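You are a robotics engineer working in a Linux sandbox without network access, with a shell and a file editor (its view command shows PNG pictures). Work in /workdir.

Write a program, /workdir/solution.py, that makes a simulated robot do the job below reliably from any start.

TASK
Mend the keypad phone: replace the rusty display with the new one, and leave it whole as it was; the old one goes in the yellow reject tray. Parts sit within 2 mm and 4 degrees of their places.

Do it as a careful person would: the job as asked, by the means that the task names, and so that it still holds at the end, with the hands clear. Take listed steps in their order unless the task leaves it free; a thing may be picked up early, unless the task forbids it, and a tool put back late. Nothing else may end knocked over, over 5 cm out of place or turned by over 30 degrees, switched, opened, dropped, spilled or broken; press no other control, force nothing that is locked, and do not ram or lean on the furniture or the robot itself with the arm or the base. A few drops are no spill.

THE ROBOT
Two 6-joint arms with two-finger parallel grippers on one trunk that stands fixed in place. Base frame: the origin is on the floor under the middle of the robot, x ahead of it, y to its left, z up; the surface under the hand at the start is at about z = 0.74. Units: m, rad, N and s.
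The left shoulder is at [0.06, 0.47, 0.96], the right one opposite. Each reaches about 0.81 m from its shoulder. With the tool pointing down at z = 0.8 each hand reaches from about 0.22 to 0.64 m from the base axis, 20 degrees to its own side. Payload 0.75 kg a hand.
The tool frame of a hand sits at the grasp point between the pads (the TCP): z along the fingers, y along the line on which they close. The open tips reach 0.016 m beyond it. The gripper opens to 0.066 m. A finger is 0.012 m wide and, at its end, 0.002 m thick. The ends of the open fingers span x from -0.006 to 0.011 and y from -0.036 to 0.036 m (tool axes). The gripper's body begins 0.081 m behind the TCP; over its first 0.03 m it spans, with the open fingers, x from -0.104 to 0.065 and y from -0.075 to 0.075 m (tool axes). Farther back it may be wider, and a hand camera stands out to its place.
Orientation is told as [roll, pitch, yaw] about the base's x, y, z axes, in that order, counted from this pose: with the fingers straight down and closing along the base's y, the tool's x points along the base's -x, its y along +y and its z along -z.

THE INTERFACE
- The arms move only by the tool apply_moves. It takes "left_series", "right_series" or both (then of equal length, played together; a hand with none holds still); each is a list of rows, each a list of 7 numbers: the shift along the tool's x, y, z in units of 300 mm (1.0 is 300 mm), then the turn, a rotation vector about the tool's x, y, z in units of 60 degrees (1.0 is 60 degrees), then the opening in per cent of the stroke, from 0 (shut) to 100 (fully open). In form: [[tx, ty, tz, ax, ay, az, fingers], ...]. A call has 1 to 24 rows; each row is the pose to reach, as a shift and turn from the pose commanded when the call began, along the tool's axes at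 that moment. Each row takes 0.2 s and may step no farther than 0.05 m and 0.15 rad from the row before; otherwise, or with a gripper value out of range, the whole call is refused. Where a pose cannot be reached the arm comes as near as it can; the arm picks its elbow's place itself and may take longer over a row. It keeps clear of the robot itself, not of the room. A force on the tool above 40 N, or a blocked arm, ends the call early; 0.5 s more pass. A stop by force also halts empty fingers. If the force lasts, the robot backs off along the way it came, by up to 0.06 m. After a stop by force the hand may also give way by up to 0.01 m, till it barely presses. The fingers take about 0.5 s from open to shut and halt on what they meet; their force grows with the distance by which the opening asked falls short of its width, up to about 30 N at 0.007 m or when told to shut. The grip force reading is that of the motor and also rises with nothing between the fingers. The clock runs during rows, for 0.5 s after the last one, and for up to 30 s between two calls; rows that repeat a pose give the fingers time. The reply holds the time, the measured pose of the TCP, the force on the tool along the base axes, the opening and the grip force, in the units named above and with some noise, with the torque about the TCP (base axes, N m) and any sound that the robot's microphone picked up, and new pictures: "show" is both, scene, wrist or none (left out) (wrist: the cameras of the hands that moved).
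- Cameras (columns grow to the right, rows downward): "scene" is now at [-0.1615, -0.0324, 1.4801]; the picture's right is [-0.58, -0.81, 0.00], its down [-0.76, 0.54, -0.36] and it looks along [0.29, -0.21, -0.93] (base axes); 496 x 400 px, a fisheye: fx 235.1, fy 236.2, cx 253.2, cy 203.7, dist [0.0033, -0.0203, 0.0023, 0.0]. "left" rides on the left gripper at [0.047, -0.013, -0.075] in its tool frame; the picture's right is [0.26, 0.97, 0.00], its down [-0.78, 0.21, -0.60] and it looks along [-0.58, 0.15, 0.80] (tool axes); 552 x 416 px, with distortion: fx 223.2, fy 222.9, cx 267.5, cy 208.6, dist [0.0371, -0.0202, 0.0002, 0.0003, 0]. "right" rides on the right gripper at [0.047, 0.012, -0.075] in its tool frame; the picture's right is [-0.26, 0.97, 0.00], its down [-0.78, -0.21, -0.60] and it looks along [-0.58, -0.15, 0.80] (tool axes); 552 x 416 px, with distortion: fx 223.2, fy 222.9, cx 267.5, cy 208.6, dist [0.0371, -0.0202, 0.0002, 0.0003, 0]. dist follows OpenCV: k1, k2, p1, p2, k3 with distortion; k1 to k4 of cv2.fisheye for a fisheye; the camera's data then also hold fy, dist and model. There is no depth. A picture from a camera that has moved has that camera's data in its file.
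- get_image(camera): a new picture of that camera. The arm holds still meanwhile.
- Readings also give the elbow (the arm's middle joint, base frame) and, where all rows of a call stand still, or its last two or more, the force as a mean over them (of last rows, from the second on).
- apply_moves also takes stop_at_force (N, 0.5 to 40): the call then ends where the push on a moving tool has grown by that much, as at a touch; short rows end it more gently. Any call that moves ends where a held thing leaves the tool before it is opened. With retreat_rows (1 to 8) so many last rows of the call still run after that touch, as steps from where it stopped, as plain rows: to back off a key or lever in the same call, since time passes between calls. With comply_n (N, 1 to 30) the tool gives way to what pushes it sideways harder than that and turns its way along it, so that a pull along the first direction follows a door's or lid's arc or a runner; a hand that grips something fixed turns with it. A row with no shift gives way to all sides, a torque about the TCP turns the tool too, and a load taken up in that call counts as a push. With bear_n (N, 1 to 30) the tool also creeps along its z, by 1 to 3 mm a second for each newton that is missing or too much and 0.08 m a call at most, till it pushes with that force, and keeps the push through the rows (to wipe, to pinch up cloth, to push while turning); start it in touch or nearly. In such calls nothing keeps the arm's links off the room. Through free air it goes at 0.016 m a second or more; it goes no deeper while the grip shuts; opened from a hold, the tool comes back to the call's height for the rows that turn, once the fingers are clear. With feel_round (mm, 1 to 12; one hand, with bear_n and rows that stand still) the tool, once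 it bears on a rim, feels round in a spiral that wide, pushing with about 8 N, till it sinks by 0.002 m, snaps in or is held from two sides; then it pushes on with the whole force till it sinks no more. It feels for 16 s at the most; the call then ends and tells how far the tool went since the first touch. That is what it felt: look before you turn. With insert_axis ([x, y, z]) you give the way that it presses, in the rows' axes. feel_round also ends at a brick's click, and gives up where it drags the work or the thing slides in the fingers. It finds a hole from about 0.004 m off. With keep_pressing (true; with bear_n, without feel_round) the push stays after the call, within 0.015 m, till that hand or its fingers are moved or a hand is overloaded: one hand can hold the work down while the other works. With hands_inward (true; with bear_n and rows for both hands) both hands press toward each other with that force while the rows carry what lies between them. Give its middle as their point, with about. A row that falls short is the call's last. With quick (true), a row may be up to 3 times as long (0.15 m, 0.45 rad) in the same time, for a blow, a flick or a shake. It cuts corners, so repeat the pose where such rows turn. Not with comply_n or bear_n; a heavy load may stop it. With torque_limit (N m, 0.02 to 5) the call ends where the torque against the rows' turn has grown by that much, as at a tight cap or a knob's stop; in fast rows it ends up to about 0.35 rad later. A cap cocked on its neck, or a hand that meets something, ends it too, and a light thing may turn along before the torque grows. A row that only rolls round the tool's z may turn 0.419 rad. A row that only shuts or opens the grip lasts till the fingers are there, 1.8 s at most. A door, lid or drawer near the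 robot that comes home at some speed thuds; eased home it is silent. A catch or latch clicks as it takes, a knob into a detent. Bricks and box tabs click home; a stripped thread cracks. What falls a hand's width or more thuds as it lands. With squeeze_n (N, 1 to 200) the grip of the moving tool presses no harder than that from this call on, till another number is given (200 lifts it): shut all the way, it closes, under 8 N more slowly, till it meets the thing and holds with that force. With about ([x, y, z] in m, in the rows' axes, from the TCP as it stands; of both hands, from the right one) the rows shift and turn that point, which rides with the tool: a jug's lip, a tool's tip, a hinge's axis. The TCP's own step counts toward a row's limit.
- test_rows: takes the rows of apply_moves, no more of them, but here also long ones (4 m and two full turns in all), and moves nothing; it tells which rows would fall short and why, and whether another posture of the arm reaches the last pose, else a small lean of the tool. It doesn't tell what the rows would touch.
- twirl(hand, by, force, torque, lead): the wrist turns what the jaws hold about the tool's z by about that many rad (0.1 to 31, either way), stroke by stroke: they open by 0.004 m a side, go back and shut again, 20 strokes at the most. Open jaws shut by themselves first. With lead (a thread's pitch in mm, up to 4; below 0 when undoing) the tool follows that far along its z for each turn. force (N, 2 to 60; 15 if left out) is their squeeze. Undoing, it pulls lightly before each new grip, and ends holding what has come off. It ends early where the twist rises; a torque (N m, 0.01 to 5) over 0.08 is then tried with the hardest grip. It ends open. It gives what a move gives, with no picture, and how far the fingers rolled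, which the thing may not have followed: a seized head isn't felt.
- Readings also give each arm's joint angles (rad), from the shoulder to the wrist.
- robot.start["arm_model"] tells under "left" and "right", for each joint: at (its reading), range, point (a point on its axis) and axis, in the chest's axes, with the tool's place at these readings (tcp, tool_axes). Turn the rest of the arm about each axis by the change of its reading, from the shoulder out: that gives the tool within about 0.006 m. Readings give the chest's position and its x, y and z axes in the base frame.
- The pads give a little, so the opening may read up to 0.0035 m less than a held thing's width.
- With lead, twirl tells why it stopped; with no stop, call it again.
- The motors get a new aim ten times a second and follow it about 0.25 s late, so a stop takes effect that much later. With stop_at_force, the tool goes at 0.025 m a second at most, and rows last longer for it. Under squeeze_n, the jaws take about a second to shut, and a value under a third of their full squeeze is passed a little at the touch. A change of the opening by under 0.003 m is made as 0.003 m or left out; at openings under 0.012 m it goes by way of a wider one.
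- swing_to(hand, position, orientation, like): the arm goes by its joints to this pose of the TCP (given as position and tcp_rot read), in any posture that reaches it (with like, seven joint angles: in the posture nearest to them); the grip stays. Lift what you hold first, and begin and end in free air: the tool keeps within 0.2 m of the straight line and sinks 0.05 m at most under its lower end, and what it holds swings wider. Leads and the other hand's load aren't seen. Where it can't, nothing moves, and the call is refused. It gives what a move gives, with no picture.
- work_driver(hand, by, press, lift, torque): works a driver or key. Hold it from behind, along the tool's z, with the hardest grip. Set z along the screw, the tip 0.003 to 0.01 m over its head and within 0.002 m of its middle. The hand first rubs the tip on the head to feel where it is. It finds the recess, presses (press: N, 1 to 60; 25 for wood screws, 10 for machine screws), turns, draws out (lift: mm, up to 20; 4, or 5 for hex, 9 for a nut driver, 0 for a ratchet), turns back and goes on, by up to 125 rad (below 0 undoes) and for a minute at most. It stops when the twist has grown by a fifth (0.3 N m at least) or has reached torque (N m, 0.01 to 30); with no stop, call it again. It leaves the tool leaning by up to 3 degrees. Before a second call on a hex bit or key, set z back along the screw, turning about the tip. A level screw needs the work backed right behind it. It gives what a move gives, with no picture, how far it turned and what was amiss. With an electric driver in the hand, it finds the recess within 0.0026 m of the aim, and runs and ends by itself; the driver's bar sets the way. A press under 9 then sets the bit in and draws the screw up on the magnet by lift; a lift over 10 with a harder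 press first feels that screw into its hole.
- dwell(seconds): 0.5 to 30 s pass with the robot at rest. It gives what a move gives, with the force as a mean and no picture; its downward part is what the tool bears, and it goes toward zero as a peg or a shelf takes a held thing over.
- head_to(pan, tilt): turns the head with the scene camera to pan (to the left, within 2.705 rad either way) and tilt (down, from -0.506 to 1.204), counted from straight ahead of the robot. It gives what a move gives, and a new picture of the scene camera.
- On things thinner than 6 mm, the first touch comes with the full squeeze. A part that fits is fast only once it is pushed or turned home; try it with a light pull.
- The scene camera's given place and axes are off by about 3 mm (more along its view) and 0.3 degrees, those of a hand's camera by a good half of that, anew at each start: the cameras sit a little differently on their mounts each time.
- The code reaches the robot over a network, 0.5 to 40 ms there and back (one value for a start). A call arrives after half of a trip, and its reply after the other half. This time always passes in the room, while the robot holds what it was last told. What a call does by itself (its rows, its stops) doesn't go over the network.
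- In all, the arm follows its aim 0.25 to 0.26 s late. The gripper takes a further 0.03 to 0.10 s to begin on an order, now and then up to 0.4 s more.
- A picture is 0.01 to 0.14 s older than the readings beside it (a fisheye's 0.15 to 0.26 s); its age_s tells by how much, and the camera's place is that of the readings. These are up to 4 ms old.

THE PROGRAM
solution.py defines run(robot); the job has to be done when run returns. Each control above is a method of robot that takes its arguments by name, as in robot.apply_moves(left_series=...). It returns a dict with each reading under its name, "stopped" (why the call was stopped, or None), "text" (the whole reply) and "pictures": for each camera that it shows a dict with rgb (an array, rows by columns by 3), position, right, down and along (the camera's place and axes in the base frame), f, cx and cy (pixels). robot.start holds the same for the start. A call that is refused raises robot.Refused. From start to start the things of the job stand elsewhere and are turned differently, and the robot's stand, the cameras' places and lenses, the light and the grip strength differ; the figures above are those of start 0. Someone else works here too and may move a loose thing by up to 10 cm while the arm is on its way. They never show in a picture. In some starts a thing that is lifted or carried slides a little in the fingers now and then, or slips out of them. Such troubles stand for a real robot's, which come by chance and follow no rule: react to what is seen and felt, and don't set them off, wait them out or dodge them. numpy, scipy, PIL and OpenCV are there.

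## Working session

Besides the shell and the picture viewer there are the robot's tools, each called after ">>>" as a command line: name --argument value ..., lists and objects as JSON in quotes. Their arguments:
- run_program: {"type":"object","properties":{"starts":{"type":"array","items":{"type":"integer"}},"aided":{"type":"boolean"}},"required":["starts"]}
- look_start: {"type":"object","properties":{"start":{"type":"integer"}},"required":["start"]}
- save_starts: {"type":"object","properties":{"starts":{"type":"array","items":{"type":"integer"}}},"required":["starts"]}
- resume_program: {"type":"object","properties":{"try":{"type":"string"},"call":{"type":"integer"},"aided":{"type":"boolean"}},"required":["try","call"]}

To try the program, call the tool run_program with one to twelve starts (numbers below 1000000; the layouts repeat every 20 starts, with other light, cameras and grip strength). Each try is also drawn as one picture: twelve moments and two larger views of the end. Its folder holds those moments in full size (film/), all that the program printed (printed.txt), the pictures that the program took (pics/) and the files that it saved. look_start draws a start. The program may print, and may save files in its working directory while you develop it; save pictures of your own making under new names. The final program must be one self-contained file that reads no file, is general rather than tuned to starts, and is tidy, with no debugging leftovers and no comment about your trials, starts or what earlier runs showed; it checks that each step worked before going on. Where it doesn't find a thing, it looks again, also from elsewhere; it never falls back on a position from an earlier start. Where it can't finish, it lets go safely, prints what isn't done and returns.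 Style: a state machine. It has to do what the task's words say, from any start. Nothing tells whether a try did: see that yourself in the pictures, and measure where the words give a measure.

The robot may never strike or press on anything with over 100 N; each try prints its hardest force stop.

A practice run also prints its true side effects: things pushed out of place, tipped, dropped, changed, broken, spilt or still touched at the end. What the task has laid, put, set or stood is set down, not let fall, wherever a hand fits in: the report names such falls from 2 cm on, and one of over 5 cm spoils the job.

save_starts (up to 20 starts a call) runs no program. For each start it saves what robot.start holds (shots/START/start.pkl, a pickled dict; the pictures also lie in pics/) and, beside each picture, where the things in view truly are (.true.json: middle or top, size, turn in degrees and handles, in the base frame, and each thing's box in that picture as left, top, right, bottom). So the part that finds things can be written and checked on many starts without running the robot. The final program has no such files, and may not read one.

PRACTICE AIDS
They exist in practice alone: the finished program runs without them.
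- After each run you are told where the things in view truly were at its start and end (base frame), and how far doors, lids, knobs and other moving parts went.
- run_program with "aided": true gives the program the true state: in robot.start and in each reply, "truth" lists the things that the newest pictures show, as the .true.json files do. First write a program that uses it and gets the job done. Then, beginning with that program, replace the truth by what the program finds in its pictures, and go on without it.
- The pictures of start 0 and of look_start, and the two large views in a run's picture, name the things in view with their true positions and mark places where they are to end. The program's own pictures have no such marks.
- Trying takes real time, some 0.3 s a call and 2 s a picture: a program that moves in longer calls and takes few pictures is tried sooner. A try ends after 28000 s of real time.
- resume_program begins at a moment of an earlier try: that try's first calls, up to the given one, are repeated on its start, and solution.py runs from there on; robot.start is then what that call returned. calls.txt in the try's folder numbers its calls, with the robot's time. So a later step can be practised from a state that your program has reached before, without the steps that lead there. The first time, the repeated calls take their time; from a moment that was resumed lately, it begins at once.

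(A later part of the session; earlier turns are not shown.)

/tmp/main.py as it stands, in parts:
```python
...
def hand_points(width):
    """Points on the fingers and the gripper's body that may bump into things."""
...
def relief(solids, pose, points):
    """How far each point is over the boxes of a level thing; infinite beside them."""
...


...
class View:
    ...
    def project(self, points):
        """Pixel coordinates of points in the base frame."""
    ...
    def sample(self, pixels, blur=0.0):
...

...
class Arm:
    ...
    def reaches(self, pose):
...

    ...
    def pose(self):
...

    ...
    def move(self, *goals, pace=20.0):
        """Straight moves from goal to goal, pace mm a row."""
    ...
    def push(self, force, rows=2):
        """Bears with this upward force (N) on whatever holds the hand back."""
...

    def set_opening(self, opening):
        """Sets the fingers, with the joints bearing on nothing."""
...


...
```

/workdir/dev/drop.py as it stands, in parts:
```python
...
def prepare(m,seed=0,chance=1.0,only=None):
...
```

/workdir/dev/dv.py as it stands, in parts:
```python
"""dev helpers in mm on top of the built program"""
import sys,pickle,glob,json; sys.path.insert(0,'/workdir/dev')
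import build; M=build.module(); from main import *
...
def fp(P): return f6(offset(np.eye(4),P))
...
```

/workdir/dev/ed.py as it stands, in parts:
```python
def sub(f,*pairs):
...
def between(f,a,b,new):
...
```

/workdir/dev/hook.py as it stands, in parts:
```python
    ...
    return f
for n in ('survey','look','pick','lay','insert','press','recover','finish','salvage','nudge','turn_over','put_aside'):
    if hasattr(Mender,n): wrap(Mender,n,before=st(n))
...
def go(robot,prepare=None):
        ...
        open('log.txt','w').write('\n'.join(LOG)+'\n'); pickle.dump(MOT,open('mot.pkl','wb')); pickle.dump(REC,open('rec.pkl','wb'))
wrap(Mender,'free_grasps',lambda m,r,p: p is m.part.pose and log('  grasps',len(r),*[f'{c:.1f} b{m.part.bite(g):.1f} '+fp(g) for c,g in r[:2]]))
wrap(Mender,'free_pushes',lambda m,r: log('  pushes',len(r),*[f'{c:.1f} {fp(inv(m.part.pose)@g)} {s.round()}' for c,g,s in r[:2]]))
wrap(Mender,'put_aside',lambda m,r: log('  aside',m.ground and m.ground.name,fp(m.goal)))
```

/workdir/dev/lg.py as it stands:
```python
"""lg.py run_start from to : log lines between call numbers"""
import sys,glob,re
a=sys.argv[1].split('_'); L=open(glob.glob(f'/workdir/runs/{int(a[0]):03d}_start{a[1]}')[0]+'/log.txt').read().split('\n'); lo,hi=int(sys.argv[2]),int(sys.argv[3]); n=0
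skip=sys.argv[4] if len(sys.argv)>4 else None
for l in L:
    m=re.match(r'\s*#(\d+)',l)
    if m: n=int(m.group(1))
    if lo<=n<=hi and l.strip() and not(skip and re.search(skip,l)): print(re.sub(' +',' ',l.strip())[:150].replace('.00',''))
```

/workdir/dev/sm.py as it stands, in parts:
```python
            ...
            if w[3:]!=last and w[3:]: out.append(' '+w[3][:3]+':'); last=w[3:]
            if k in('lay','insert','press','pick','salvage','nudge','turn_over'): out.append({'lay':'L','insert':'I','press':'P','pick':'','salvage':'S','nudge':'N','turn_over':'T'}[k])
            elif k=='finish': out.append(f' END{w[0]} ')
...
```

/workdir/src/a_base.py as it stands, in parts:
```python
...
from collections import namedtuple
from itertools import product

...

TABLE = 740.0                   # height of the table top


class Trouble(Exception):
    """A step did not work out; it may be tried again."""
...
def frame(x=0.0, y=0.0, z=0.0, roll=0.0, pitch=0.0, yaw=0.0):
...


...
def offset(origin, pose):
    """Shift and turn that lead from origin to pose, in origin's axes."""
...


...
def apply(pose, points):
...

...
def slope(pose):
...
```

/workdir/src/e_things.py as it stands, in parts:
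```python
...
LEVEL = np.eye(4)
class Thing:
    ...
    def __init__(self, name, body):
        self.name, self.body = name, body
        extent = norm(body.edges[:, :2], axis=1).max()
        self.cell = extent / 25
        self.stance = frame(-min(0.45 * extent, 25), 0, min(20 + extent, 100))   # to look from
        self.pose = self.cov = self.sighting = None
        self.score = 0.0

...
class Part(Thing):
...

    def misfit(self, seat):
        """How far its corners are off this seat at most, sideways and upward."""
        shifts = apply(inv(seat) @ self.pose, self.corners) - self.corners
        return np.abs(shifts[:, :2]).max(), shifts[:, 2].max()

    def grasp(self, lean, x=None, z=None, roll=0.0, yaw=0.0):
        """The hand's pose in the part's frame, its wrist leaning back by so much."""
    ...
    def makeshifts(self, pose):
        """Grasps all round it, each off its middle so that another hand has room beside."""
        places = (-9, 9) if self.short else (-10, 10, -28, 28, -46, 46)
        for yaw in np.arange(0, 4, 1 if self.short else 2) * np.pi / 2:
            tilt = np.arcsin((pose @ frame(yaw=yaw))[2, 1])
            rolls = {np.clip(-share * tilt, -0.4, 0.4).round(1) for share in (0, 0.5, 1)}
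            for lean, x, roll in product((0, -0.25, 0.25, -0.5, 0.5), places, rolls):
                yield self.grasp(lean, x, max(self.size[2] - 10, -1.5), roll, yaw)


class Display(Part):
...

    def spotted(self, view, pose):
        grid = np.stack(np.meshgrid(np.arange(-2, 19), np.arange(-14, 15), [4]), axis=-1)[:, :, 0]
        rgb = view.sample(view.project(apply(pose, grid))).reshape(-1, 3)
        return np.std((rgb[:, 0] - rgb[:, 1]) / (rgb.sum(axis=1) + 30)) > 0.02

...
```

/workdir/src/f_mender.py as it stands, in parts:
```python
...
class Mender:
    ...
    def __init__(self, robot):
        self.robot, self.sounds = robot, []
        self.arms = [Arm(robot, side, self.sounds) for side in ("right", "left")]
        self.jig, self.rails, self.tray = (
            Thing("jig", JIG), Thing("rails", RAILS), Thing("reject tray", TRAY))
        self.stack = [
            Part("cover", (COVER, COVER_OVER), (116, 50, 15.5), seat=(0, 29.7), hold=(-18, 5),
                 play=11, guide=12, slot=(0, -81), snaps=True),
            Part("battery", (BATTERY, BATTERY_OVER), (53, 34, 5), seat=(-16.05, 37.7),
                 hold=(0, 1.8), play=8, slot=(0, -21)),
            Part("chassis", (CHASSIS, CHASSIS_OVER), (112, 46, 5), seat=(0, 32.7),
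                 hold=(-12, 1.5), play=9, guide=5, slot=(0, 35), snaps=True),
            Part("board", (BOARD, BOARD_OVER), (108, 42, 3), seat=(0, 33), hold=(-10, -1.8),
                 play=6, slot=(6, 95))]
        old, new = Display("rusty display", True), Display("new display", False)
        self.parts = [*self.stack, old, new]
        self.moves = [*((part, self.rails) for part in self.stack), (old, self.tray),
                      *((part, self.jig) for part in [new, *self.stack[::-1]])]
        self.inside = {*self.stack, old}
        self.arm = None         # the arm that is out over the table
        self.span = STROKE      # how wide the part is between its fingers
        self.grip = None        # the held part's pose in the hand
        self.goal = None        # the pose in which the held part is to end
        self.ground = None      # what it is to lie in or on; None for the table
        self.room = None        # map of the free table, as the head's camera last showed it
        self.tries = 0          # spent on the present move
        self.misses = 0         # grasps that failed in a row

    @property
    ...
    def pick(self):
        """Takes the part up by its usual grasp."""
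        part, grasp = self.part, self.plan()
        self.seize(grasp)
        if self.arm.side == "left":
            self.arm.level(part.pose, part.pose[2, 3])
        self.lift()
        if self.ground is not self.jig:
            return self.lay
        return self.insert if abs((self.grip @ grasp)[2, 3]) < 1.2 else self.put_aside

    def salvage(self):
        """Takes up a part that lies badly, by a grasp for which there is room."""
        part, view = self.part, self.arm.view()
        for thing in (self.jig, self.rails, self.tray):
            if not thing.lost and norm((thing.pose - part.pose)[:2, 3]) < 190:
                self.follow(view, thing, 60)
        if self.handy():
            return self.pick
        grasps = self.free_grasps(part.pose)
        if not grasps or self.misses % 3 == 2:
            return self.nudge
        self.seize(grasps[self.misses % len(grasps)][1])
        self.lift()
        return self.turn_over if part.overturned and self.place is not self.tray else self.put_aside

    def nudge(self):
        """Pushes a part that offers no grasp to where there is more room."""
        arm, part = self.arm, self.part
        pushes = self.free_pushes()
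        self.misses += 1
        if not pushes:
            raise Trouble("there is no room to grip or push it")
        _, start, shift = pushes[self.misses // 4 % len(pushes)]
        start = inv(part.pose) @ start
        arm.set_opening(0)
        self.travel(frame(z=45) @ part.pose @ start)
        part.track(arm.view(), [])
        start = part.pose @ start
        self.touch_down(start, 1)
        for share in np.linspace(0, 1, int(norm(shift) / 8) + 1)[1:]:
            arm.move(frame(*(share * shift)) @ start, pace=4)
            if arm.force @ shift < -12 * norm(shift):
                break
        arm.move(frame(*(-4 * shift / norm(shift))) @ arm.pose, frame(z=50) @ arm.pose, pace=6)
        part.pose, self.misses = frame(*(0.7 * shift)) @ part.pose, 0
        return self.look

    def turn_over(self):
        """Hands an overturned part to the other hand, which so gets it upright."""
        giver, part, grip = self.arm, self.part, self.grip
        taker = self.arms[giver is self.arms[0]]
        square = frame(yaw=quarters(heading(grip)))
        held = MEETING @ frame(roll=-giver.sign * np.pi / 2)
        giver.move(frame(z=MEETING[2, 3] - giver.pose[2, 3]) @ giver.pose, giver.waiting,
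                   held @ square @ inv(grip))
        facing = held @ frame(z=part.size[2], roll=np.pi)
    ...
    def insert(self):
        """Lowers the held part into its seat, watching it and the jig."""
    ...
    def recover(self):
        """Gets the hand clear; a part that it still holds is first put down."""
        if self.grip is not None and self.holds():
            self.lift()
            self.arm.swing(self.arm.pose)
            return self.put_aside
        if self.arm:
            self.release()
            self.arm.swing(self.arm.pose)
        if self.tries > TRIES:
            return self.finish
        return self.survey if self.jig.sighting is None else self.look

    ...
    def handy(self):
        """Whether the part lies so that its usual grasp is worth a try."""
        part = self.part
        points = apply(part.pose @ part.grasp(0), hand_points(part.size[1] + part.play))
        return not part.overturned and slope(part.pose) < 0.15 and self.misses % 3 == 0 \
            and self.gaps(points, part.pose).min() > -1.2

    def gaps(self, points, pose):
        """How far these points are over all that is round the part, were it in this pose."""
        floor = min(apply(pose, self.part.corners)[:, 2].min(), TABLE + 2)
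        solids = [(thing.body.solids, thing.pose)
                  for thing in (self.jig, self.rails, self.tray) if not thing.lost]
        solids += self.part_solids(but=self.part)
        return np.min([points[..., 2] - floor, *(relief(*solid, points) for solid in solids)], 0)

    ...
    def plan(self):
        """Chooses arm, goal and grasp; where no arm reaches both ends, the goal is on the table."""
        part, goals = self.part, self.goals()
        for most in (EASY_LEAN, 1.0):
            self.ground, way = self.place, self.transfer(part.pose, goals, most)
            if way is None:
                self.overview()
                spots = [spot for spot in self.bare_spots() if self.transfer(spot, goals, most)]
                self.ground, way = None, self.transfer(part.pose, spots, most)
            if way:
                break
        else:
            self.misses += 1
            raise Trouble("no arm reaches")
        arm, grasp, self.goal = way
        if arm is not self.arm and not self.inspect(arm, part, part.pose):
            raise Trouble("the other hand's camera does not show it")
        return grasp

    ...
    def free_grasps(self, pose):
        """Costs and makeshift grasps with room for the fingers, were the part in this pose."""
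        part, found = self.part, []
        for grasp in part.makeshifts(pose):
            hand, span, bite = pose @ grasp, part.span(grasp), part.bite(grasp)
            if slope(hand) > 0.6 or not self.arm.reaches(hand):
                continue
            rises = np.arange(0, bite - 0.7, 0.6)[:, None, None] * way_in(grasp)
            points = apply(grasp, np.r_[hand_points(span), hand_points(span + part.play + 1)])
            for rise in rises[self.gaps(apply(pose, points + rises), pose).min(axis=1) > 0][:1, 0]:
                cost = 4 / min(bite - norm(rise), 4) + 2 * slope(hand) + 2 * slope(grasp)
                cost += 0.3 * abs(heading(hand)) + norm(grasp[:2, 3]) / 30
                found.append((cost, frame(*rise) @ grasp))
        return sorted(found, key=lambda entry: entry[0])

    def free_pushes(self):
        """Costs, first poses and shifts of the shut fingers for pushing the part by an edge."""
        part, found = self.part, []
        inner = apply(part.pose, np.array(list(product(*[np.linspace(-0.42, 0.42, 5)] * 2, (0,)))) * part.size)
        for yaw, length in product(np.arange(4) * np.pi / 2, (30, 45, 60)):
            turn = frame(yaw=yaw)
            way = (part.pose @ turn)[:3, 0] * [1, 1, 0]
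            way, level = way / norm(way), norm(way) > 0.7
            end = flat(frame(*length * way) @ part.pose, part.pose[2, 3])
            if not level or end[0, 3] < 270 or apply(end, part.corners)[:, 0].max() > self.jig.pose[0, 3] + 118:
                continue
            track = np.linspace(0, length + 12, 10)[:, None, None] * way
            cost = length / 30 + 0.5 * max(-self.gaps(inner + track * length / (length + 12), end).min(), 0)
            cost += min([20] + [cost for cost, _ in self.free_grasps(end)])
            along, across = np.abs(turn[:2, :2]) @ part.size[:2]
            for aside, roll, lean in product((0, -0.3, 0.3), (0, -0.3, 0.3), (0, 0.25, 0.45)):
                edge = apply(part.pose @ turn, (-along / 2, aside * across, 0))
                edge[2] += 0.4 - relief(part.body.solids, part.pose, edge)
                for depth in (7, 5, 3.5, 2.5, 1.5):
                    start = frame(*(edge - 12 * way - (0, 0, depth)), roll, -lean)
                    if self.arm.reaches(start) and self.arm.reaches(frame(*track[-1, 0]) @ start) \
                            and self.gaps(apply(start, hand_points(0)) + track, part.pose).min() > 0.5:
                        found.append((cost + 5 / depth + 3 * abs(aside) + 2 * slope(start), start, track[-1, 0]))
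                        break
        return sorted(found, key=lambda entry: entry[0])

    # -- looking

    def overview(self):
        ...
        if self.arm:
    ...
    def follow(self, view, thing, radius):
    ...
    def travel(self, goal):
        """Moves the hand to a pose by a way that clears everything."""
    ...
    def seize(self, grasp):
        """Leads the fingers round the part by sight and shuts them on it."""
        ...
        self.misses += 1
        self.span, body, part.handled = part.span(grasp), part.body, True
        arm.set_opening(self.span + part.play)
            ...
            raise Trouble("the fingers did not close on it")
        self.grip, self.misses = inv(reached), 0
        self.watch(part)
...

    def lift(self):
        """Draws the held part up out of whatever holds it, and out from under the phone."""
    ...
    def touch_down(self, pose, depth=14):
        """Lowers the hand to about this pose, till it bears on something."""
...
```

```bash
cd /workdir && cat > /tmp/e.py <<'E'
import sys; sys.path.insert(0,'/workdir/dev')
from ed import *
between('src/e_things.py','    def spotted',None,'''    def marks(self, view, pose):
        """Whether the face in this pose shows the orange lead, and whether it shows rust."""
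        grid = np.stack(np.meshgrid(np.arange(-20, 21), np.arange(-14, 15), [4]), axis=-1)[:, :, 0]
        red, green, blue = np.moveaxis(view.sample(view.project(apply(pose, grid))), -1, 0)
        tint = (red - green) / (red + green + blue + 30)
        return np.mean(red > 1.6 * blue + 25) > 0.04, np.std(tint[:, 18:39]) > 0.02

    def rank(self, view, fits):
        """Leaves out the fits of the wrong face, and those on the other display's back."""
        kept, others = [], []
        for fit in super().rank(view, fits):
            lead, rust = self.marks(view, fit.pose)
            if lead != (fit.body is DISPLAY):
                continue
            if lead and rust != self.rusty:
                others.append(fit.pose)
            elif all(norm((fit.pose - pose)[:3, 3]) > 20 for pose in others):
                kept.append(fit)
        return kept
''')
sub('src/e_things.py','''    def misfit(self''','''    def edges_to_push(self):
        """Level directions to push it in, each with points at the top of the side to push on."""
        axes = self.pose[:3, :3].T * self.size[:, None] / 2
        middle, upright = apply(self.pose, (0, 0, self.size[2] / 2)), np.abs(self.pose[2, :3]).argmax()
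        top = axes[upright] * np.sign(axes[upright, 2])
        for (along, across), sign in product(permutations({0, 1, 2} - {upright}), (-1, 1)):
            way = sign * axes[along] * (1, 1, 0)
            points = middle + top - sign * axes[along] + np.outer((0, -0.5, 0.5), axes[across])
            if upright == 2:
                points[:, 2] += 0.4 - relief(self.body.solids, self.pose, points)
            yield way / norm(way), points

    def misfit(self''')
sub('src/a_base.py','from itertools import product','from itertools import permutations, product')
between('src/f_mender.py','    def salvage','    def turn_over','''    def salvage(self):
        """Looks round a part that lies badly, and chooses how to get at it."""
        part, view = self.part, self.arm.view()
        for thing in (self.jig, self.rails, self.tray, *self.parts):
            if thing is not part and thing not in self.inside and not thing.lost \\
                    and norm((thing.pose - part.pose)[:2, 3]) < 60 + thing.extent:
                self.follow(view, thing, 60)
        if self.handy():
            return self.pick
        ways = [(cost, self.rescue, grasp, None) for cost, grasp in self.free_grasps(part.pose)]
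        if min([np.inf] + [way[0] + self.dislike(way[2]) for way in ways]) > 4:
            ways += [(cost, self.nudge, start, shift) for cost, start, shift in self.free_pushes()]
        if not part.overturned and slope(part.pose) < 0.3:
            ways.append((12, self.pick, part.grasp(0), None))
        if not ways:
            raise Trouble("there is no room to grip or push it")
        _, state, self.attempt, self.shift = min(ways, key=lambda way: way[0] + self.dislike(way[2]))
        return state

    def rescue(self):
        """Takes the part up by a makeshift grasp."""
        self.seize(self.attempt)
        self.lift()
        return self.turn_over if self.part.overturned and self.place is not self.tray else self.put_aside

    def nudge(self):
        """Pushes the part with the shut fingers to where there is more room."""
        arm, part, length = self.arm, self.part, norm(self.shift)
        arm.set_opening(0)
        self.travel(frame(z=45) @ part.pose @ self.attempt)
        part.track(arm.view(), [])
        self.touch_down(part.pose @ self.attempt, 1)
        arm.push(0)
        start, way = frame(z=0.4) @ arm.pose, self.shift / length
        for done in np.linspace(0, length, int(length / 8) + 2)[1:]:
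            arm.move(frame(*done * way) @ start, pace=4)
            start = frame(z=0.8 * (arm.force[2] > 4)) @ start
            if arm.force @ way < -12:
                break
        arm.move(frame(*-4 * way) @ arm.pose, frame(z=50) @ arm.pose, pace=6)
        part.pose = frame(*max(done - 12, 0) * way) @ part.pose
        self.failures.append(self.attempt)
        return self.look

''')
between('src/f_mender.py','    def free_pushes','    # -- looking','''    def free_pushes(self):
        """Costs, first poses and shifts of the shut fingers for pushing the part."""
        part, found, fingertips = self.part, [], hand_points(0)
        under = apply(part.pose, np.array(list(product(*[np.linspace(-0.45, 0.45, 7)] * 2, (0,)))) * part.size)
        standing, snug = slope(part.pose) > 1.1, min(self.gaps(under, part.pose).min(), 0)
        for (way, edges), length in product(part.edges_to_push(), range(20, 121, 20)):
            end, track = frame(*length * way) @ part.pose, np.linspace(0, 1, 12)[:, None, None] * way
            if end[0, 3] < TABLE_EDGE + 25 or apply(end, part.corners)[:, 0].max() > self.jig.pose[0, 3] + 118 \\
                    or self.gaps(under + length * track, end).min() < snug - 1.5:
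                continue
            if standing and abs(way @ part.pose[:3, 2]) > 0.7:
                gain = 3 + abs(length - 40) / 10 + (way @ part.pose[:3, 2] > 0) - part.overturned
            else:
                gain = min([14] + [cost for cost, _ in self.free_grasps(end)])
            for (aside, edge), roll, lean in product(enumerate(edges), (0, -0.3, 0.3), (0, 0.25, 0.45)):
                for depth in (7, 5, 3.5, 2.5, 1.5, 0.7):
                    start = frame(*(edge - 12 * way - (0, 0, depth)), roll, -lean)
                    gaps = self.gaps(apply(start, fingertips) + (length + 12) * track, part.pose)
                    if gaps.min() > 0 and all(self.arm.reaches(frame(*s * way) @ start) for s in (0, length + 12)):
                        start = frame(z=-2.5 if gaps[0].min() < 2 else 0) @ start
                        cost = gain + 1 + length / 60 + 2 / depth + (aside > 0) + 2 * slope(start)
                        found.append((cost, inv(part.pose) @ start, (length + 12) * way))
                        break
        return found

''')
sub('src/f_mender.py',
"        self.misses = 0         # grasps that failed in a row\n",
"""        self.attempt = LEVEL    # the hand's pose in the part's frame for the last grasp or push
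        self.shift = None       # of that push
        self.failures = []      # attempts that did not get the present move done
""",
"        self.tries = 0\n        return self.look if","        self.tries, self.failures = 0, []\n        return self.look if",
"        part, grasp = self.part, self.plan()\n","        part, self.attempt = self.part, self.part.grasp(0)\n        grasp = self.plan()\n",
'''        """Gets the hand clear; a part that it still holds is first put down."""
''','''        """Gets the hand clear; a part that it still holds is first put down."""
        self.failures.append(self.attempt)
''',
"slope(part.pose) < 0.15 and self.misses % 3 == 0","slope(part.pose) < 0.15 and self.dislike(part.grasp(0)) < 3",
'''    def gaps(self''','''    def dislike(self, attempt):
        """What it costs that attempts like this one have failed."""
        return sum(2 * np.exp(-norm(offset(other, attempt) / np.repeat([20, 0.5], 3)) ** 2)
                   for other in self.failures)

    def gaps(self''',
"            self.misses += 1\n            raise Trouble(\"no arm","            raise Trouble(\"no arm",
"        self.misses += 1\n        self.span, body","        self.span, body",
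"self.grip, self.misses = inv(reached), 0","self.grip = inv(reached)",
"cost = 4 / min(bite - norm(rise), 4) + 2","cost = 7 / min(bite - norm(rise), 4) ** 2 + 2",
'''                found.append((cost, frame(*rise) @ grasp))
        return sorted(found, key=lambda entry: entry[0])''','''                found.append((cost, frame(*rise) @ grasp))
        return found''',
)
sub('src/a_base.py',"TABLE = 740.0                   # height of the table top\n","TABLE = 740.0                   # height of the table top\nTABLE_EDGE = 238.0              # x from which on there is table\n")
sub('src/e_things.py',"        extent = norm(body.edges[:, :2], axis=1).max()\n        self.cell = extent / 25\n        self.stance = frame(-min(0.45 * extent, 25), 0, min(20 + extent, 100))   # to look from",
"        self.extent = extent = norm(body.edges[:, :2], axis=1).max()\n        self.cell = extent / 25\n        self.stance = frame(-min(0.45 * extent, 25), 0, min(20 + extent, 100))   # to look from",
"places = (-9, 9) if self.short else (-10, 10, -28, 28, -46, 46)","places = (-9, 9) if self.short else (-10, 6, 18, -28, 32, -46, 46)")
sub('dev/hook.py',"for c,g in r[:2]]))","for c,g in sorted(r,key=lambda e:e[0])[:2]]))","""f'{c:.1f} {fp(inv(m.part.pose)@g)} {s.round()}' for c,g,s in r[:2]""","""f'{c:.1f} {fp(g)} {s.round()}' for c,g,s in sorted(r,key=lambda e:e[0])[:2]""","'salvage','nudge'","'salvage','rescue','nudge'")
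sub('dev/sm.py',"'pick','salvage','nudge'","'pick','rescue','nudge'","'salvage':'S'","'rescue':'S'")
E
python3 /tmp/e.py && python3 dev/replay.py 28_8:368:board 28_8:394:board 28_11:333:board 29_12:129:board 29_15:507:board 29_9:465:board 27_8:43:cover 27_9:53:cover  27_11:319:chassis 28_9:156:battery "29_14:321:rusty display" "29_14:326:rusty display" | cut -c1-150
```

```text
28_8:368:board  1.00 [-6.63 -46.39 4.90 | 280 -8 3] handy False
  grasps 0
  pushes 139 5.7 [65.97 -2.62 -6.07 | -282 -2 -38] [-112.   -4.   -0.] 6.1 [65.97 -2.62 -6.07 | -282 -2 -38] [-132.   -5.   -0.] 3.9s
28_8:394:board  1.00 [-73.06 -55.25 3.51 | 211 -4 2] handy False
  grasps 10 8.6 b1.0 [-46.00 -1.09 -3.86 | -200 0 0] 9.6 b1.0 [-46.00 -1.09 -3.86 | 0 314 3126]
  pushes 181 3.8 [65.98 -1.97 -6.21 | -210 -2 -37] [-72.  -3.  -0.] 4.2 [65.98 -1.97 -6.21 | -210 -2 -37] [-92.  -3.  -0.] 4.6s
28_11:333:board  1.00 [-55.87 -63.49 4.09 | -194 -2 -16] handy False
  grasps 0
  pushes 137 4.3 [65.94 1.77 -6.31 | 188 6 8] [-72.   1.  -0.] 5.0 [65.95 1.49 -4.83 | 188 -244 -16] [-72.   1.  -0.] 4.0s
29_12:129:board  1.00 [-11.31 -53.53 3.30 | 230 -8 3] handy False
  grasps 0
  pushes 156 6.2 [-66.06 -2.12 -6.08 | -229 10 35] [72. -3.  0.] 6.9 [-66.05 -1.78 -4.62 | -223 -239 64] [72. -3.  0.] 4.0s
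29_15:507:board  1.00 [1.94 -70.82 9.72 | -422 25 -32] handy False
  grasps 0
  pushes 233 4.4 [-65.76 4.83 -7.60 | 427 -31 43] [72. -3. -0.] 5.0 [-65.81 3.79 -5.33 | 127 -37 38] [72. -3. -0.] 4.9s
29_9:465:board  1.00 [-27.36 -115.58 14.74 | -1 -7 7] handy False
  grasps 0
  pushes 45 4.2 [65.96 0.08 -5.95 | 9 4 28] [-32.   1.  -0.] 4.2 [-66.04 0.08 -5.85 | 9 4 28] [32. -1.  0.] 4.6s
27_8:43:cover ^ 1.00 [4.38 -60.32 13.00 | 6 -204 -3047] handy False
  grasps 0
  pushes 142 3.4 [-70.13 -0.91 8.68 | 15 201 3010] [-71.  -9.   0.] 3.6 [-70.13 -0.91 8.68 | 15 201 3010] [-91. -11.   0.] 5.6s
27_9:53:cover  1.00 [-0.43 -57.05 7.53 | -11 -35 -2] handy False
  grasps 0
  pushes 102 3.0 [-69.90 -0.11 8.24 | -16 -13 37] [72. -3. -0.] 3.5 [-69.90 -0.11 8.24 | -11 -263 39] [72. -3. -0.] 1.7s
27_11:319:chassis  0.90 [-10.34 -43.78 16.67 | 630 -28 -109] handy False
  grasps 0
  pushes 216 5.3 [68.06 -4.13 -0.64 | -632 23 100] [-72.   7.   0.] 5.4 [68.06 -4.13 -0.64 | -632 23 100] [-92.   9.   0.] 4.7s
28_9:156:battery ^ 0.95 [-7.17 -24.37 18.26 | 1500 -3 -2] handy False
  grasps 0
  pushes 0 3.9s
29_14:321:rusty display ^ 0.88 [14.31 92.60 -1.65 | 4 1 -22] handy False
  grasps 24 0.9 b3.6 [-9.00 0.00 0.30 | 0 0 0] 0.9 b3.6 [9.00 0.00 0.30 | 0 0 0]
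  pushes 271 2.8 [-34.99 -0.05 -2.12 | -8 -2 1] [32. -0. -0.] 2.8 [0.01 -31.05 -2.00 | -8 -2 1] [ 0. 32.  0.] 7.3s
29_14:326:rusty display ^ 0.88 [20.97 94.64 -2.22 | 7 32 -64] handy False
  grasps 24 0.8 b4.2 [-9.00 0.00 -0.30 | 0 0 0] 0.9 b3.6 [9.00 0.00 0.30 | 0 0 0]
  pushes 234 2.6 [-34.74 -0.08 -4.00 | -11 -33 43] [32. -1. -0.] 3.2 [-34.79 -0.07 -2.50 | -6 -283 44] [32. -1. -0.] 7.1s
```

```bash
cd /workdir && cat > solution.py <<'E'
import sys; sys.path.insert(0,'/workdir/dev')
import hook,drop
def run(robot): hook.go(robot,lambda m: drop.prepare(m,seed=1,only=('board','rusty display','new display')))
E
echo ok
```

```text
ok
```

>>> run_program --starts '[9,12,14,15,17,18]' --aided true

```text
start 9: the program ran to its end; ended at 830 s after 723 calls; force stops 0; side effects: none; picture: runs/030_start9/film.png
truly, at the start (base frame, m): new display middle [0.493, 0.017, 0.757], turned -75.0 degrees; front shell middle [0.435, -0.21, 0.771], turned -90.0 degrees; battery cover middle [0.435, -0.21, 0.778], turned -90.0 degrees; rejects top [0.355, -0.02, 0.744], turned -87.0 degrees; yellow reject tray middle [0.355, -0.02, 0.751], turned -87.0 degrees; parts board middle [0.405, -0.41, 0.747], turned -90.0 degrees; parts board middle [0.493, 0.017, 0.747], turned -74.0 degrees; leaflet middle [0.673, -0.197, 0.873], turned -91.0 degrees; yellow lead middle [0.339, 0.275, 0.742]; orange keypad phone middle [0.596, 0.228, 0.772], turned -90.0 degrees; brown pin plug middle [0.485, 0.372, 0.744], turned -90.0 degrees; purple phone middle [0.617, 0.316, 0.772], turned -90.0 degrees
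truly, at the end (base frame, m): new display middle [0.456, -0.21, 0.771], turned -90.0 degrees; phone board middle [0.326, 0.081, 0.742], turned -91.0 degrees; blue battery middle [0.405, -0.434, 0.758], turned -90.0 degrees; front shell middle [0.435, -0.21, 0.771], turned -90.0 degrees; inner chassis middle [0.405, -0.375, 0.76], turned -90.0 degrees; battery cover middle [0.402, -0.493, 0.763], turned -90.0 degrees; rusty display middle [0.358, -0.02, 0.746], turned 93.0 degrees; rejects top [0.359, -0.019, 0.744], turned -87.0 degrees; parts board middle [0.405, -0.41, 0.747], turned -90.0 degrees; yellow lead middle [0.339, 0.275, 0.742]; green phone middle [0.614, 0.404, 0.772], turned -90.0 degrees; purple phone middle [0.617, 0.316, 0.772], turned -90.0 degrees; orange keypad phone middle [0.596, 0.228, 0.772], turned -90.0 degrees; leaflet middle [0.673, -0.197, 0.873], turned -91.0 degrees; yellow reject tray middle [0.359, -0.019, 0.751], turned -87.0 degrees
battery to rails: the right arm stopped: stopped in row 12 (right hand): the held thing left the tool; the commanded pose is now the measured one
board to rails: let fall
rusty display to reject tray: let fall
new display to jig: let fall
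board to jig: let fall
board to jig: the right arm stopped: stopped in row 4 (right hand): the held thing left the tool; the commanded pose is now the measured one
board to jig: the fingers do not get round it
board to jig: there is no free place on the table
board to jig: there is no free place on the table
board to jig: there is no free place on the table
board to jig: there is no free place on the table
not done: board to jig
not done: chassis to jig
not done: battery to jig
not done: cover to jig

start 12: the program ran to its end; ended at 952 s after 890 calls; force stops 0; side effects: none; picture: runs/030_start12/film.png
truly, at the start (base frame, m): new display middle [0.426, 0.072, 0.757], turned -83.0 degrees; front shell middle [0.385, -0.11, 0.771], turned -90.0 degrees; battery cover middle [0.385, -0.11, 0.778], turned -90.0 degrees; rejects top [0.305, 0.08, 0.744], turned -87.0 degrees; yellow reject tray middle [0.305, 0.08, 0.751], turned -87.0 degrees; parts board middle [0.426, 0.072, 0.747], turned -82.0 degrees; parts board middle [0.355, -0.31, 0.747], turned -90.0 degrees; leaflet middle [0.652, -0.067, 0.873], turned -79.0 degrees; yellow small plug middle [0.431, 0.354, 0.744], turned -90.0 degrees; orange keypad phone middle [0.546, 0.328, 0.772], turned -90.0 degrees; yellow lead middle [0.289, 0.375, 0.742]; yellow wide plug middle [0.431, 0.396, 0.744], turned -90.0 degrees
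truly, at the end (base frame, m): new display middle [0.406, -0.11, 0.771], turned -90.0 degrees; phone board middle [0.385, -0.11, 0.775], turned -90.0 degrees; blue battery middle [0.353, -0.344, 0.758], turned -92.0 degrees; front shell middle [0.385, -0.11, 0.771], turned -90.0 degrees; inner chassis middle [0.355, -0.275, 0.76], turned -92.0 degrees; battery cover middle [0.35, -0.404, 0.763], turned -92.0 degrees; rusty display middle [0.305, 0.078, 0.746], turned -87.0 degrees; rejects top [0.305, 0.08, 0.744], turned -87.0 degrees; yellow lead middle [0.289, 0.375, 0.742]; parts board middle [0.354, -0.323, 0.747], turned -92.0 degrees; orange keypad phone middle [0.546, 0.328, 0.772], turned -90.0 degrees; purple phone middle [0.567, 0.416, 0.772], turned -90.0 degrees; green phone middle [0.564, 0.504, 0.772], turned -90.0 degrees; yellow reject tray middle [0.305, 0.08, 0.751], turned -87.0 degrees; parts board middle [0.426, 0.072, 0.747], turned -82.0 degrees
board to rails: let fall
rusty display to reject tray: let fall
new display to jig: let fall
board to jig: let fall
not done: chassis to jig
not done: battery to jig
not done: cover to jig

start 14: the program ran to its end; ended at 680 s after 559 calls; force stops 0; side effects: none; picture: runs/030_start14/film.png
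truly, at the start (base frame, m): new display middle [0.431, 0.076, 0.757], turned -97.0 degrees; front shell middle [0.385, -0.11, 0.771], turned -90.0 degrees; battery cover middle [0.385, -0.11, 0.778], turned -90.0 degrees; rejects top [0.305, 0.08, 0.744], turned -87.0 degrees; yellow reject tray middle [0.305, 0.08, 0.751], turned -87.0 degrees; parts board middle [0.431, 0.076, 0.747], turned -96.0 degrees; parts board middle [0.355, -0.31, 0.747], turned -90.0 degrees; leaflet middle [0.643, -0.088, 0.873], turned -95.0 degrees; yellow small plug middle [0.431, 0.354, 0.744], turned -90.0 degrees; orange keypad phone middle [0.546, 0.328, 0.772], turned -90.0 degrees; yellow lead middle [0.289, 0.375, 0.742]; yellow wide plug middle [0.431, 0.396, 0.744], turned -90.0 degrees
truly, at the end (base frame, m): new display middle [0.431, 0.076, 0.757], turned -97.0 degrees; phone board middle [0.362, -0.216, 0.757], turned -90.0 degrees; blue battery middle [0.355, -0.33, 0.758], turned -90.0 degrees; front shell middle [0.385, -0.11, 0.771], turned -90.0 degrees; inner chassis middle [0.355, -0.275, 0.76], turned -90.0 degrees; battery cover middle [0.356, -0.389, 0.763], turned -90.0 degrees; rusty display middle [0.425, -0.014, 0.742], turned 89.0 degrees; rejects top [0.305, 0.08, 0.744], turned -87.0 degrees; yellow lead middle [0.289, 0.375, 0.742]; parts board middle [0.355, -0.31, 0.747], turned -90.0 degrees; yellow wide plug middle [0.431, 0.396, 0.744], turned -90.0 degrees; yellow small plug middle [0.431, 0.354, 0.744], turned -90.0 degrees; orange keypad phone middle [0.546, 0.328, 0.772], turned -90.0 degrees; purple phone middle [0.567, 0.416, 0.772], turned -90.0 degrees; green phone middle [0.564, 0.504, 0.772], turned -90.0 degrees; yellow reject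 tray middle [0.305, 0.08, 0.751], turned -87.0 degrees
board to rails: let fall
rusty display to reject tray: let fall
not done: rusty display to reject tray
not done: new display to jig
not done: board to jig
not done: chassis to jig
not done: battery to jig
not done: cover to jig

start 15: the program ran to its end; ended at 820 s after 841 calls; force stops 0; side effects: none; picture: runs/030_start15/film.png
truly, at the start (base frame, m): new display middle [0.476, 0.085, 0.757], turned -76.0 degrees; front shell middle [0.385, -0.11, 0.771], turned -90.0 degrees; battery cover middle [0.385, -0.11, 0.778], turned -90.0 degrees; rejects top [0.305, 0.08, 0.744], turned -87.0 degrees; parts board middle [0.355, -0.31, 0.747], turned -90.0 degrees; yellow reject tray middle [0.305, 0.08, 0.751], turned -87.0 degrees; parts board middle [0.476, 0.085, 0.747], turned -75.0 degrees; leaflet middle [0.694, -0.094, 0.873], turned -85.0 degrees; yellow lead middle [0.289, 0.375, 0.742]
truly, at the end (base frame, m): new display middle [0.406, -0.11, 0.771], turned -90.0 degrees; front shell middle [0.385, -0.11, 0.771], turned -90.0 degrees; battery cover middle [0.385, -0.11, 0.778], turned -90.0 degrees; rusty display middle [0.306, 0.081, 0.746], turned -179.0 degrees; rejects top [0.305, 0.08, 0.744], turned -87.0 degrees; yellow lead middle [0.289, 0.375, 0.742]; parts board middle [0.354, -0.321, 0.747], turned -88.0 degrees; orange keypad phone middle [0.546, 0.328, 0.772], turned -90.0 degrees; purple phone middle [0.567, 0.416, 0.772], turned -90.0 degrees; green phone middle [0.564, 0.504, 0.772], turned -90.0 degrees; yellow reject tray middle [0.305, 0.08, 0.751], turned -87.0 degrees; parts board middle [0.476, 0.085, 0.747], turned -75.0 degrees
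board to rails: let fall
rusty display to reject tray: let fall
new display to jig: let fall
board to jig: let fall

start 17: the program ran to its end; ended at 711 s after 505 calls; force stops 0; side effects: none; picture: runs/030_start17/film.png
truly, at the start (base frame, m): new display middle [0.474, 0.046, 0.757], turned -89.0 degrees; front shell middle [0.435, -0.06, 0.771], turned -90.0 degrees; battery cover middle [0.435, -0.06, 0.778], turned -90.0 degrees; rejects top [0.355, 0.13, 0.744], turned -87.0 degrees; parts board middle [0.405, -0.26, 0.747], turned -90.0 degrees; yellow reject tray middle [0.355, 0.13, 0.751], turned -87.0 degrees; parts board middle [0.474, 0.046, 0.747], turned -88.0 degrees; leaflet middle [0.701, -0.035, 0.873], turned -84.0 degrees
truly, at the end (base frame, m): new display middle [0.474, 0.046, 0.757], turned -89.0 degrees; phone board middle [0.286, -0.014, 0.742], turned 4.0 degrees; blue battery middle [0.405, -0.282, 0.758], turned -90.0 degrees; front shell middle [0.435, -0.06, 0.771], turned -90.0 degrees; inner chassis middle [0.406, -0.224, 0.76], turned -89.0 degrees; battery cover middle [0.408, -0.342, 0.763], turned -89.0 degrees; rusty display middle [0.456, -0.06, 0.771], turned -90.0 degrees; rejects top [0.355, 0.13, 0.744], turned -87.0 degrees; yellow lead middle [0.339, 0.425, 0.742]; parts board middle [0.405, -0.261, 0.747], turned -90.0 degrees; orange keypad phone middle [0.596, 0.378, 0.772], turned -90.0 degrees; yellow reject tray middle [0.355, 0.13, 0.751], turned -87.0 degrees; purple phone middle [0.617, 0.466, 0.772], turned -90.0 degrees; green phone middle [0.614, 0.554, 0.772], turned -90.0 degrees
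board to rails: let fall
not done: board to rails
not done: rusty display to reject tray
not done: new display to jig
not done: board to jig
not done: chassis to jig
not done: battery to jig
not done: cover to jig

start 18: the program ran to its end; ended at 574 s after 524 calls; force stops 0; side effects: none; picture: runs/030_start18/film.png
truly, at the start (base frame, m): new display middle [0.47, -0.003, 0.757], turned -91.0 degrees; front shell middle [0.385, -0.11, 0.771], turned -90.0 degrees; battery cover middle [0.385, -0.11, 0.778], turned -90.0 degrees; rejects top [0.305, 0.08, 0.744], turned -87.0 degrees; yellow reject tray middle [0.305, 0.08, 0.751], turned -87.0 degrees; parts board middle [0.355, -0.31, 0.747], turned -90.0 degrees; parts board middle [0.47, -0.003, 0.747], turned -90.0 degrees; yellow small plug middle [0.431, 0.354, 0.744], turned -90.0 degrees; yellow lead middle [0.289, 0.375, 0.742]; orange keypad phone middle [0.546, 0.328, 0.772], turned -90.0 degrees; yellow wide plug middle [0.431, 0.396, 0.744], turned -90.0 degrees; leaflet middle [0.672, -0.092, 0.873], turned -78.0 degrees
truly, at the end (base frame, m): new display middle [0.406, -0.11, 0.771], turned -90.0 degrees; phone board middle [0.354, -0.218, 0.757], turned -89.0 degrees; blue battery middle [0.349, -0.335, 0.758], turned -90.0 degrees; front shell middle [0.385, -0.11, 0.771], turned -90.0 degrees; inner chassis middle [0.356, -0.275, 0.76], turned -90.0 degrees; battery cover middle [0.342, -0.393, 0.763], turned -90.0 degrees; rusty display middle [0.305, 0.079, 0.746], turned -87.0 degrees; rejects top [0.305, 0.08, 0.744], turned -87.0 degrees; yellow lead middle [0.289, 0.375, 0.742]; parts board middle [0.355, -0.31, 0.747], turned -90.0 degrees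; orange keypad phone middle [0.546, 0.328, 0.772], turned -90.0 degrees; purple phone middle [0.567, 0.416, 0.772], turned -90.0 degrees; green phone middle [0.564, 0.504, 0.772], turned -90.0 degrees; yellow reject tray middle [0.305, 0.08, 0.751], turned -87.0 degrees
board to rails: let fall
rusty display to reject tray: let fall
new display to jig: let fall
board to jig: let fall
board to jig: the rails is not where it was
board to jig: there is no free place on the table
board to jig: there is no free place on the table
board to jig: there is no free place on the table
board to jig: there is no free place on the table
board to jig: there is no free place on the table
board to jig: there is no free place on the table
board to jig: there is no free place on the table
board to jig: there is no free place on the table
board to jig: there is no free place on the table
board to jig: there is no free place on the table
not done: board to jig
not done: chassis to jig
not done: battery to jig
not done: cover to jig
```

```bash
cd /workdir; python3 dev/sm.py 30
```

```text
030_9  cov:L bat:L<SLIP>#61L cha:L boa:L[d-57 t12 z0]NSL rus:L[d34 t166 z0^]SL new:I[d14 t3 z30]LIgg boa:NSLI[d-70 t23 z0]NS<SLIP>#573STL<fingers do not get round it>#650S<there is no free place on table>#670<there is no free place on table>#673<there is no free place on table>#676<there is no free place on table> END#679 !!!!
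030_12  cov:L bat:L cha:L boa:L[d-54 t13 z0]NSL rus:L[d48 t10 z0]SLL new:LI[d36 t0 z0]Ig boa:I[d-21 t14 z0]NSLIg cha:SLSLSLSLSLSLSLSLSLSLSLSL END#887 !!!
030_14  cov:L bat:L cha:L boa:L[d-29 t15 z0]NSL rus:L[d28 t166 z0^]SLSLSLSLSLSLSLSLSLSL END#556 !!!!!!
030_15  cov:L bat:L cha:L boa:L[d-46 t14 z0]NNSL rus:L[d8 t2 z29]L new:LI[d115 t0 z0]Ig boa:LI[d-86 t31 z0]SLLIg cha:SLIg bat:Ig cov:IgP END#838 
030_17  cov:L bat:L cha:L boa:L[d-25 t166 z0^]NSTLSLSLSLSLSLSLSLSL END#502 !!!!!!!
030_18  cov:L bat:L cha:L boa:L[d-11 t0 z37]L rus:L[d56 t12 z0]SLL new:I[d18 t0 z30]Ig boa:I[d-50 t0 z7]NL<rails is not where it was>#443<there is no free place on table>#446<there is no free place on table>#449<there is no free place on table>#452<there is no free place on table>#455<there is no free place on table>#458<there is no free place on table>#461<there is no free place on table>#464<there is no free place on table>#467<there is no free place on table>#470<there is no free place on table> END#473 (thud)!!!!
```

```bash
cd /workdir && python3 dev/lg.py 30_18 395 444 '^move|^steer|open|--|board ok.*n1 ' | cut -c1-120; grep ' rails ' runs/030_start18/log.txt | grep '#' | grep -v == | cut -c1-90 | tail -8; python3 dev/ov.py x 30_18:443 30_9:640 30_17:260
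```

```text
#397 board NO 0.45/80/0.2 n1 [373.91 -156.62 747.64 | 10 -21 -138] T[ 374 -151] z747 y-1 t0
move [-0.12 -0 -0.91 | -4 -1 4] f [0.3 0.4 1.4]
steer [0.10 -0.16 0.10 | -4 -2 4] f [0.5 0. 0.6]
steer [-0.01 -0.24 0.40 | -4 -2 4] f [ 0.6 -0.4 1.5]
steer [-0.13 -0.43 0.71 | -4 -2 4] f [0.9 0.6 2. ]
steer [-0.36 -0.20 -0.09 | -4 -2 5] f [0.7 0.1 1.5]
steer [-0.17 -0.29 0.91 | -4 -2 5] f [ 0.4 -0.5 1.5]
steer [-0.20 -0.37 2.21 | -6 2 4] f [-3.7 -3.5 5.4]
move [0.10 -0.45 -0.28 | -2 3 1] f [ 3.2 2.9 -1.3]
move [0.20 -0.35 -0.38 | -0 1 -0] f [ 2.5 2.8 -1.5]
move [0.72 -1.11 -0.37 | -0 1 1] f [ 2.8 2.7 -1.9]
move [2.07 -1.94 -0.05 | -1 -1 -7] f [ 3.1 1.1 -1.6]
move [3.31 -2.98 -0.08 | 2 1 -10] f [ 3.4 1. -1. ]
move [3.21 -4.25 -0.43 | -2 -1 -13] f [ 2. 1. -2.]
move [3.38 -5.14 -0.63 | -2 2 -18] f [ 3. 0.1 -1.6]
move [5.27 -6.36 -0.39 | -6 1 -19] f [ 3.7 -1. -1.3]
move [5.84 -7.59 -0.61 | -1 -0 -23] f [ 4.2 -2.4 -1.7]
move [7.28 -8.72 -0.69 | -4 1 -26] f [ 3.7 -1.5 -1.7]
move [8.85 -9.58 -0.48 | -3 -3 -31] f [ 4.5 -2.9 -2.1]
move [9.48 -10.87 -0.66 | -5 -2 -33] f [ 4.3 -3.5 -1.8]
move [11.61 -11.90 -0.45 | -4 -3 -34] f [ 4.3 -3.1 -0.7]
move [12.84 -13.17 -0.35 | -5 -2 -39] f [ 5.4 -4.8 -0.2]
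move [-1.63 1.98 0.68 | 2 2 2] f [ 0.1 -0.4 -2. ]
#420 == look board > jig
move [-0.45 -0.44 0.23 | -1 -2 2] f [ 1. 0.4 -2. ]
move [-2.11 2.24 0.63 | 4 -1 -4] f [ 1.6 2.4 -0.4]
#424 board ok 0.95/214/0.9 n5 [301.63 -160.44 746.07 | -3 -8 -113] T[ 305 -149] z747 y1 t0
move [0.79 -0.39 0.10 | -1 -3 -6] f [-1.7 -2.1 0.3]
#426 board ok 0.93/214/0.9 n6 [304.26 -156.25 746.47 | -4 -7 -113] T[ 305 -149] z747 y1 t0
#426 == salvage board > jig
#427 jig NO 0.57/221/0.4 n5 [389.29 -121.58 740.02 | -84 11 -220] T[ 385 -110] z766 y0 t0
#427 jig ok 0.97/256/0.9 n1 [389.41 -128.28 739.18 | -8 2 -127] T[ 385 -110] z766 y0 t0
#427 rails ok 0.99/97/0.8 n3 [332.60 -321.22 744.14 | -3 20 -128]
#427 == pick board > jig
plan right 0 [389.48 -128.03 772.18 | -8 2 -127]
move [-0.08 -0.52 -0.85 | -1 1 3] f [-1.7 -1.2 -0.2]
move [0.04 -0.57 -0.67 | -3 1 -2] f [-1.1 -2.4 0.6]
move [-1.41 1.42 -0.25 | 4 1 3] f [0.1 0.1 0.9]
steer [-0.87 1.23 2.28 | 7 3 14] f [-1.2 -1.7 11.5]
#438 board ok 0.93/202/0.8 n8 [303.53 -152.90 747.57 | 3 -1 -135] T[ 305 -149] z747 y-1 t0
move [-0.06 -0.16 -0.35 | -5 3 -1] f [-0.8 0.7 -2.3]
move [-0.60 0 -0.97 | 0 1 1] f [ 2.2 2.6 -2.1]
#440 == put_aside board > jig
aside rails [350.97 -227.73 758.57 | -3 20 -128]
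#440 == lay board > jig
move [0.05 -0.44 0.76 | -1 -3 -3] f [-0.7 0.5 -2.4]
move [-0.05 -0.27 -0.15 | 0 -0 -5] f [ 1.5 2.1 -0.8]
#443 rails NO 0.36/50/0.0 n2 [337.74 -323.30 743.01 | -5 14 -128]
#443 rails NO 0/0 n0
PRINT board to jig: the rails is not where it was
#443 == recover board > jig
move [-0.12 -0.15 0.02 | -3 1 -2] f [-0.1 1. -2.4]
move [0.41 -0.03 0.15 | -0 5 -2] f [-0.4 0.1 -2.1]
    #80 rails ok 0.81/69/0.7 n1 [353.56 -316.00 741.91 | -4 5 -130]
    #103 rails ok 0.87/47/0.7 n3 [348.75 -313.33 741.46 | 2 22 -125]
    #117 rails ok 0.97/105/0.7 n1 [347.76 -315.64 741.35 | -1 16 -125]
    #156 rails ok 1.00/28/0.7 n2 [342.10 -311.71 742.39 | 5 18 -129]
    #393 rails ok 1.00/85/0.9 n3 [332.92 -312.04 742.51 | 11 19 -131]
    #427 rails ok 0.99/97/0.8 n3 [332.60 -321.22 744.14 | -3 20 -128]
    #443 rails NO 0.36/50/0.0 n2 [337.74 -323.30 743.01 | -5 14 -128]
    #443 rails NO 0/0 n0
```

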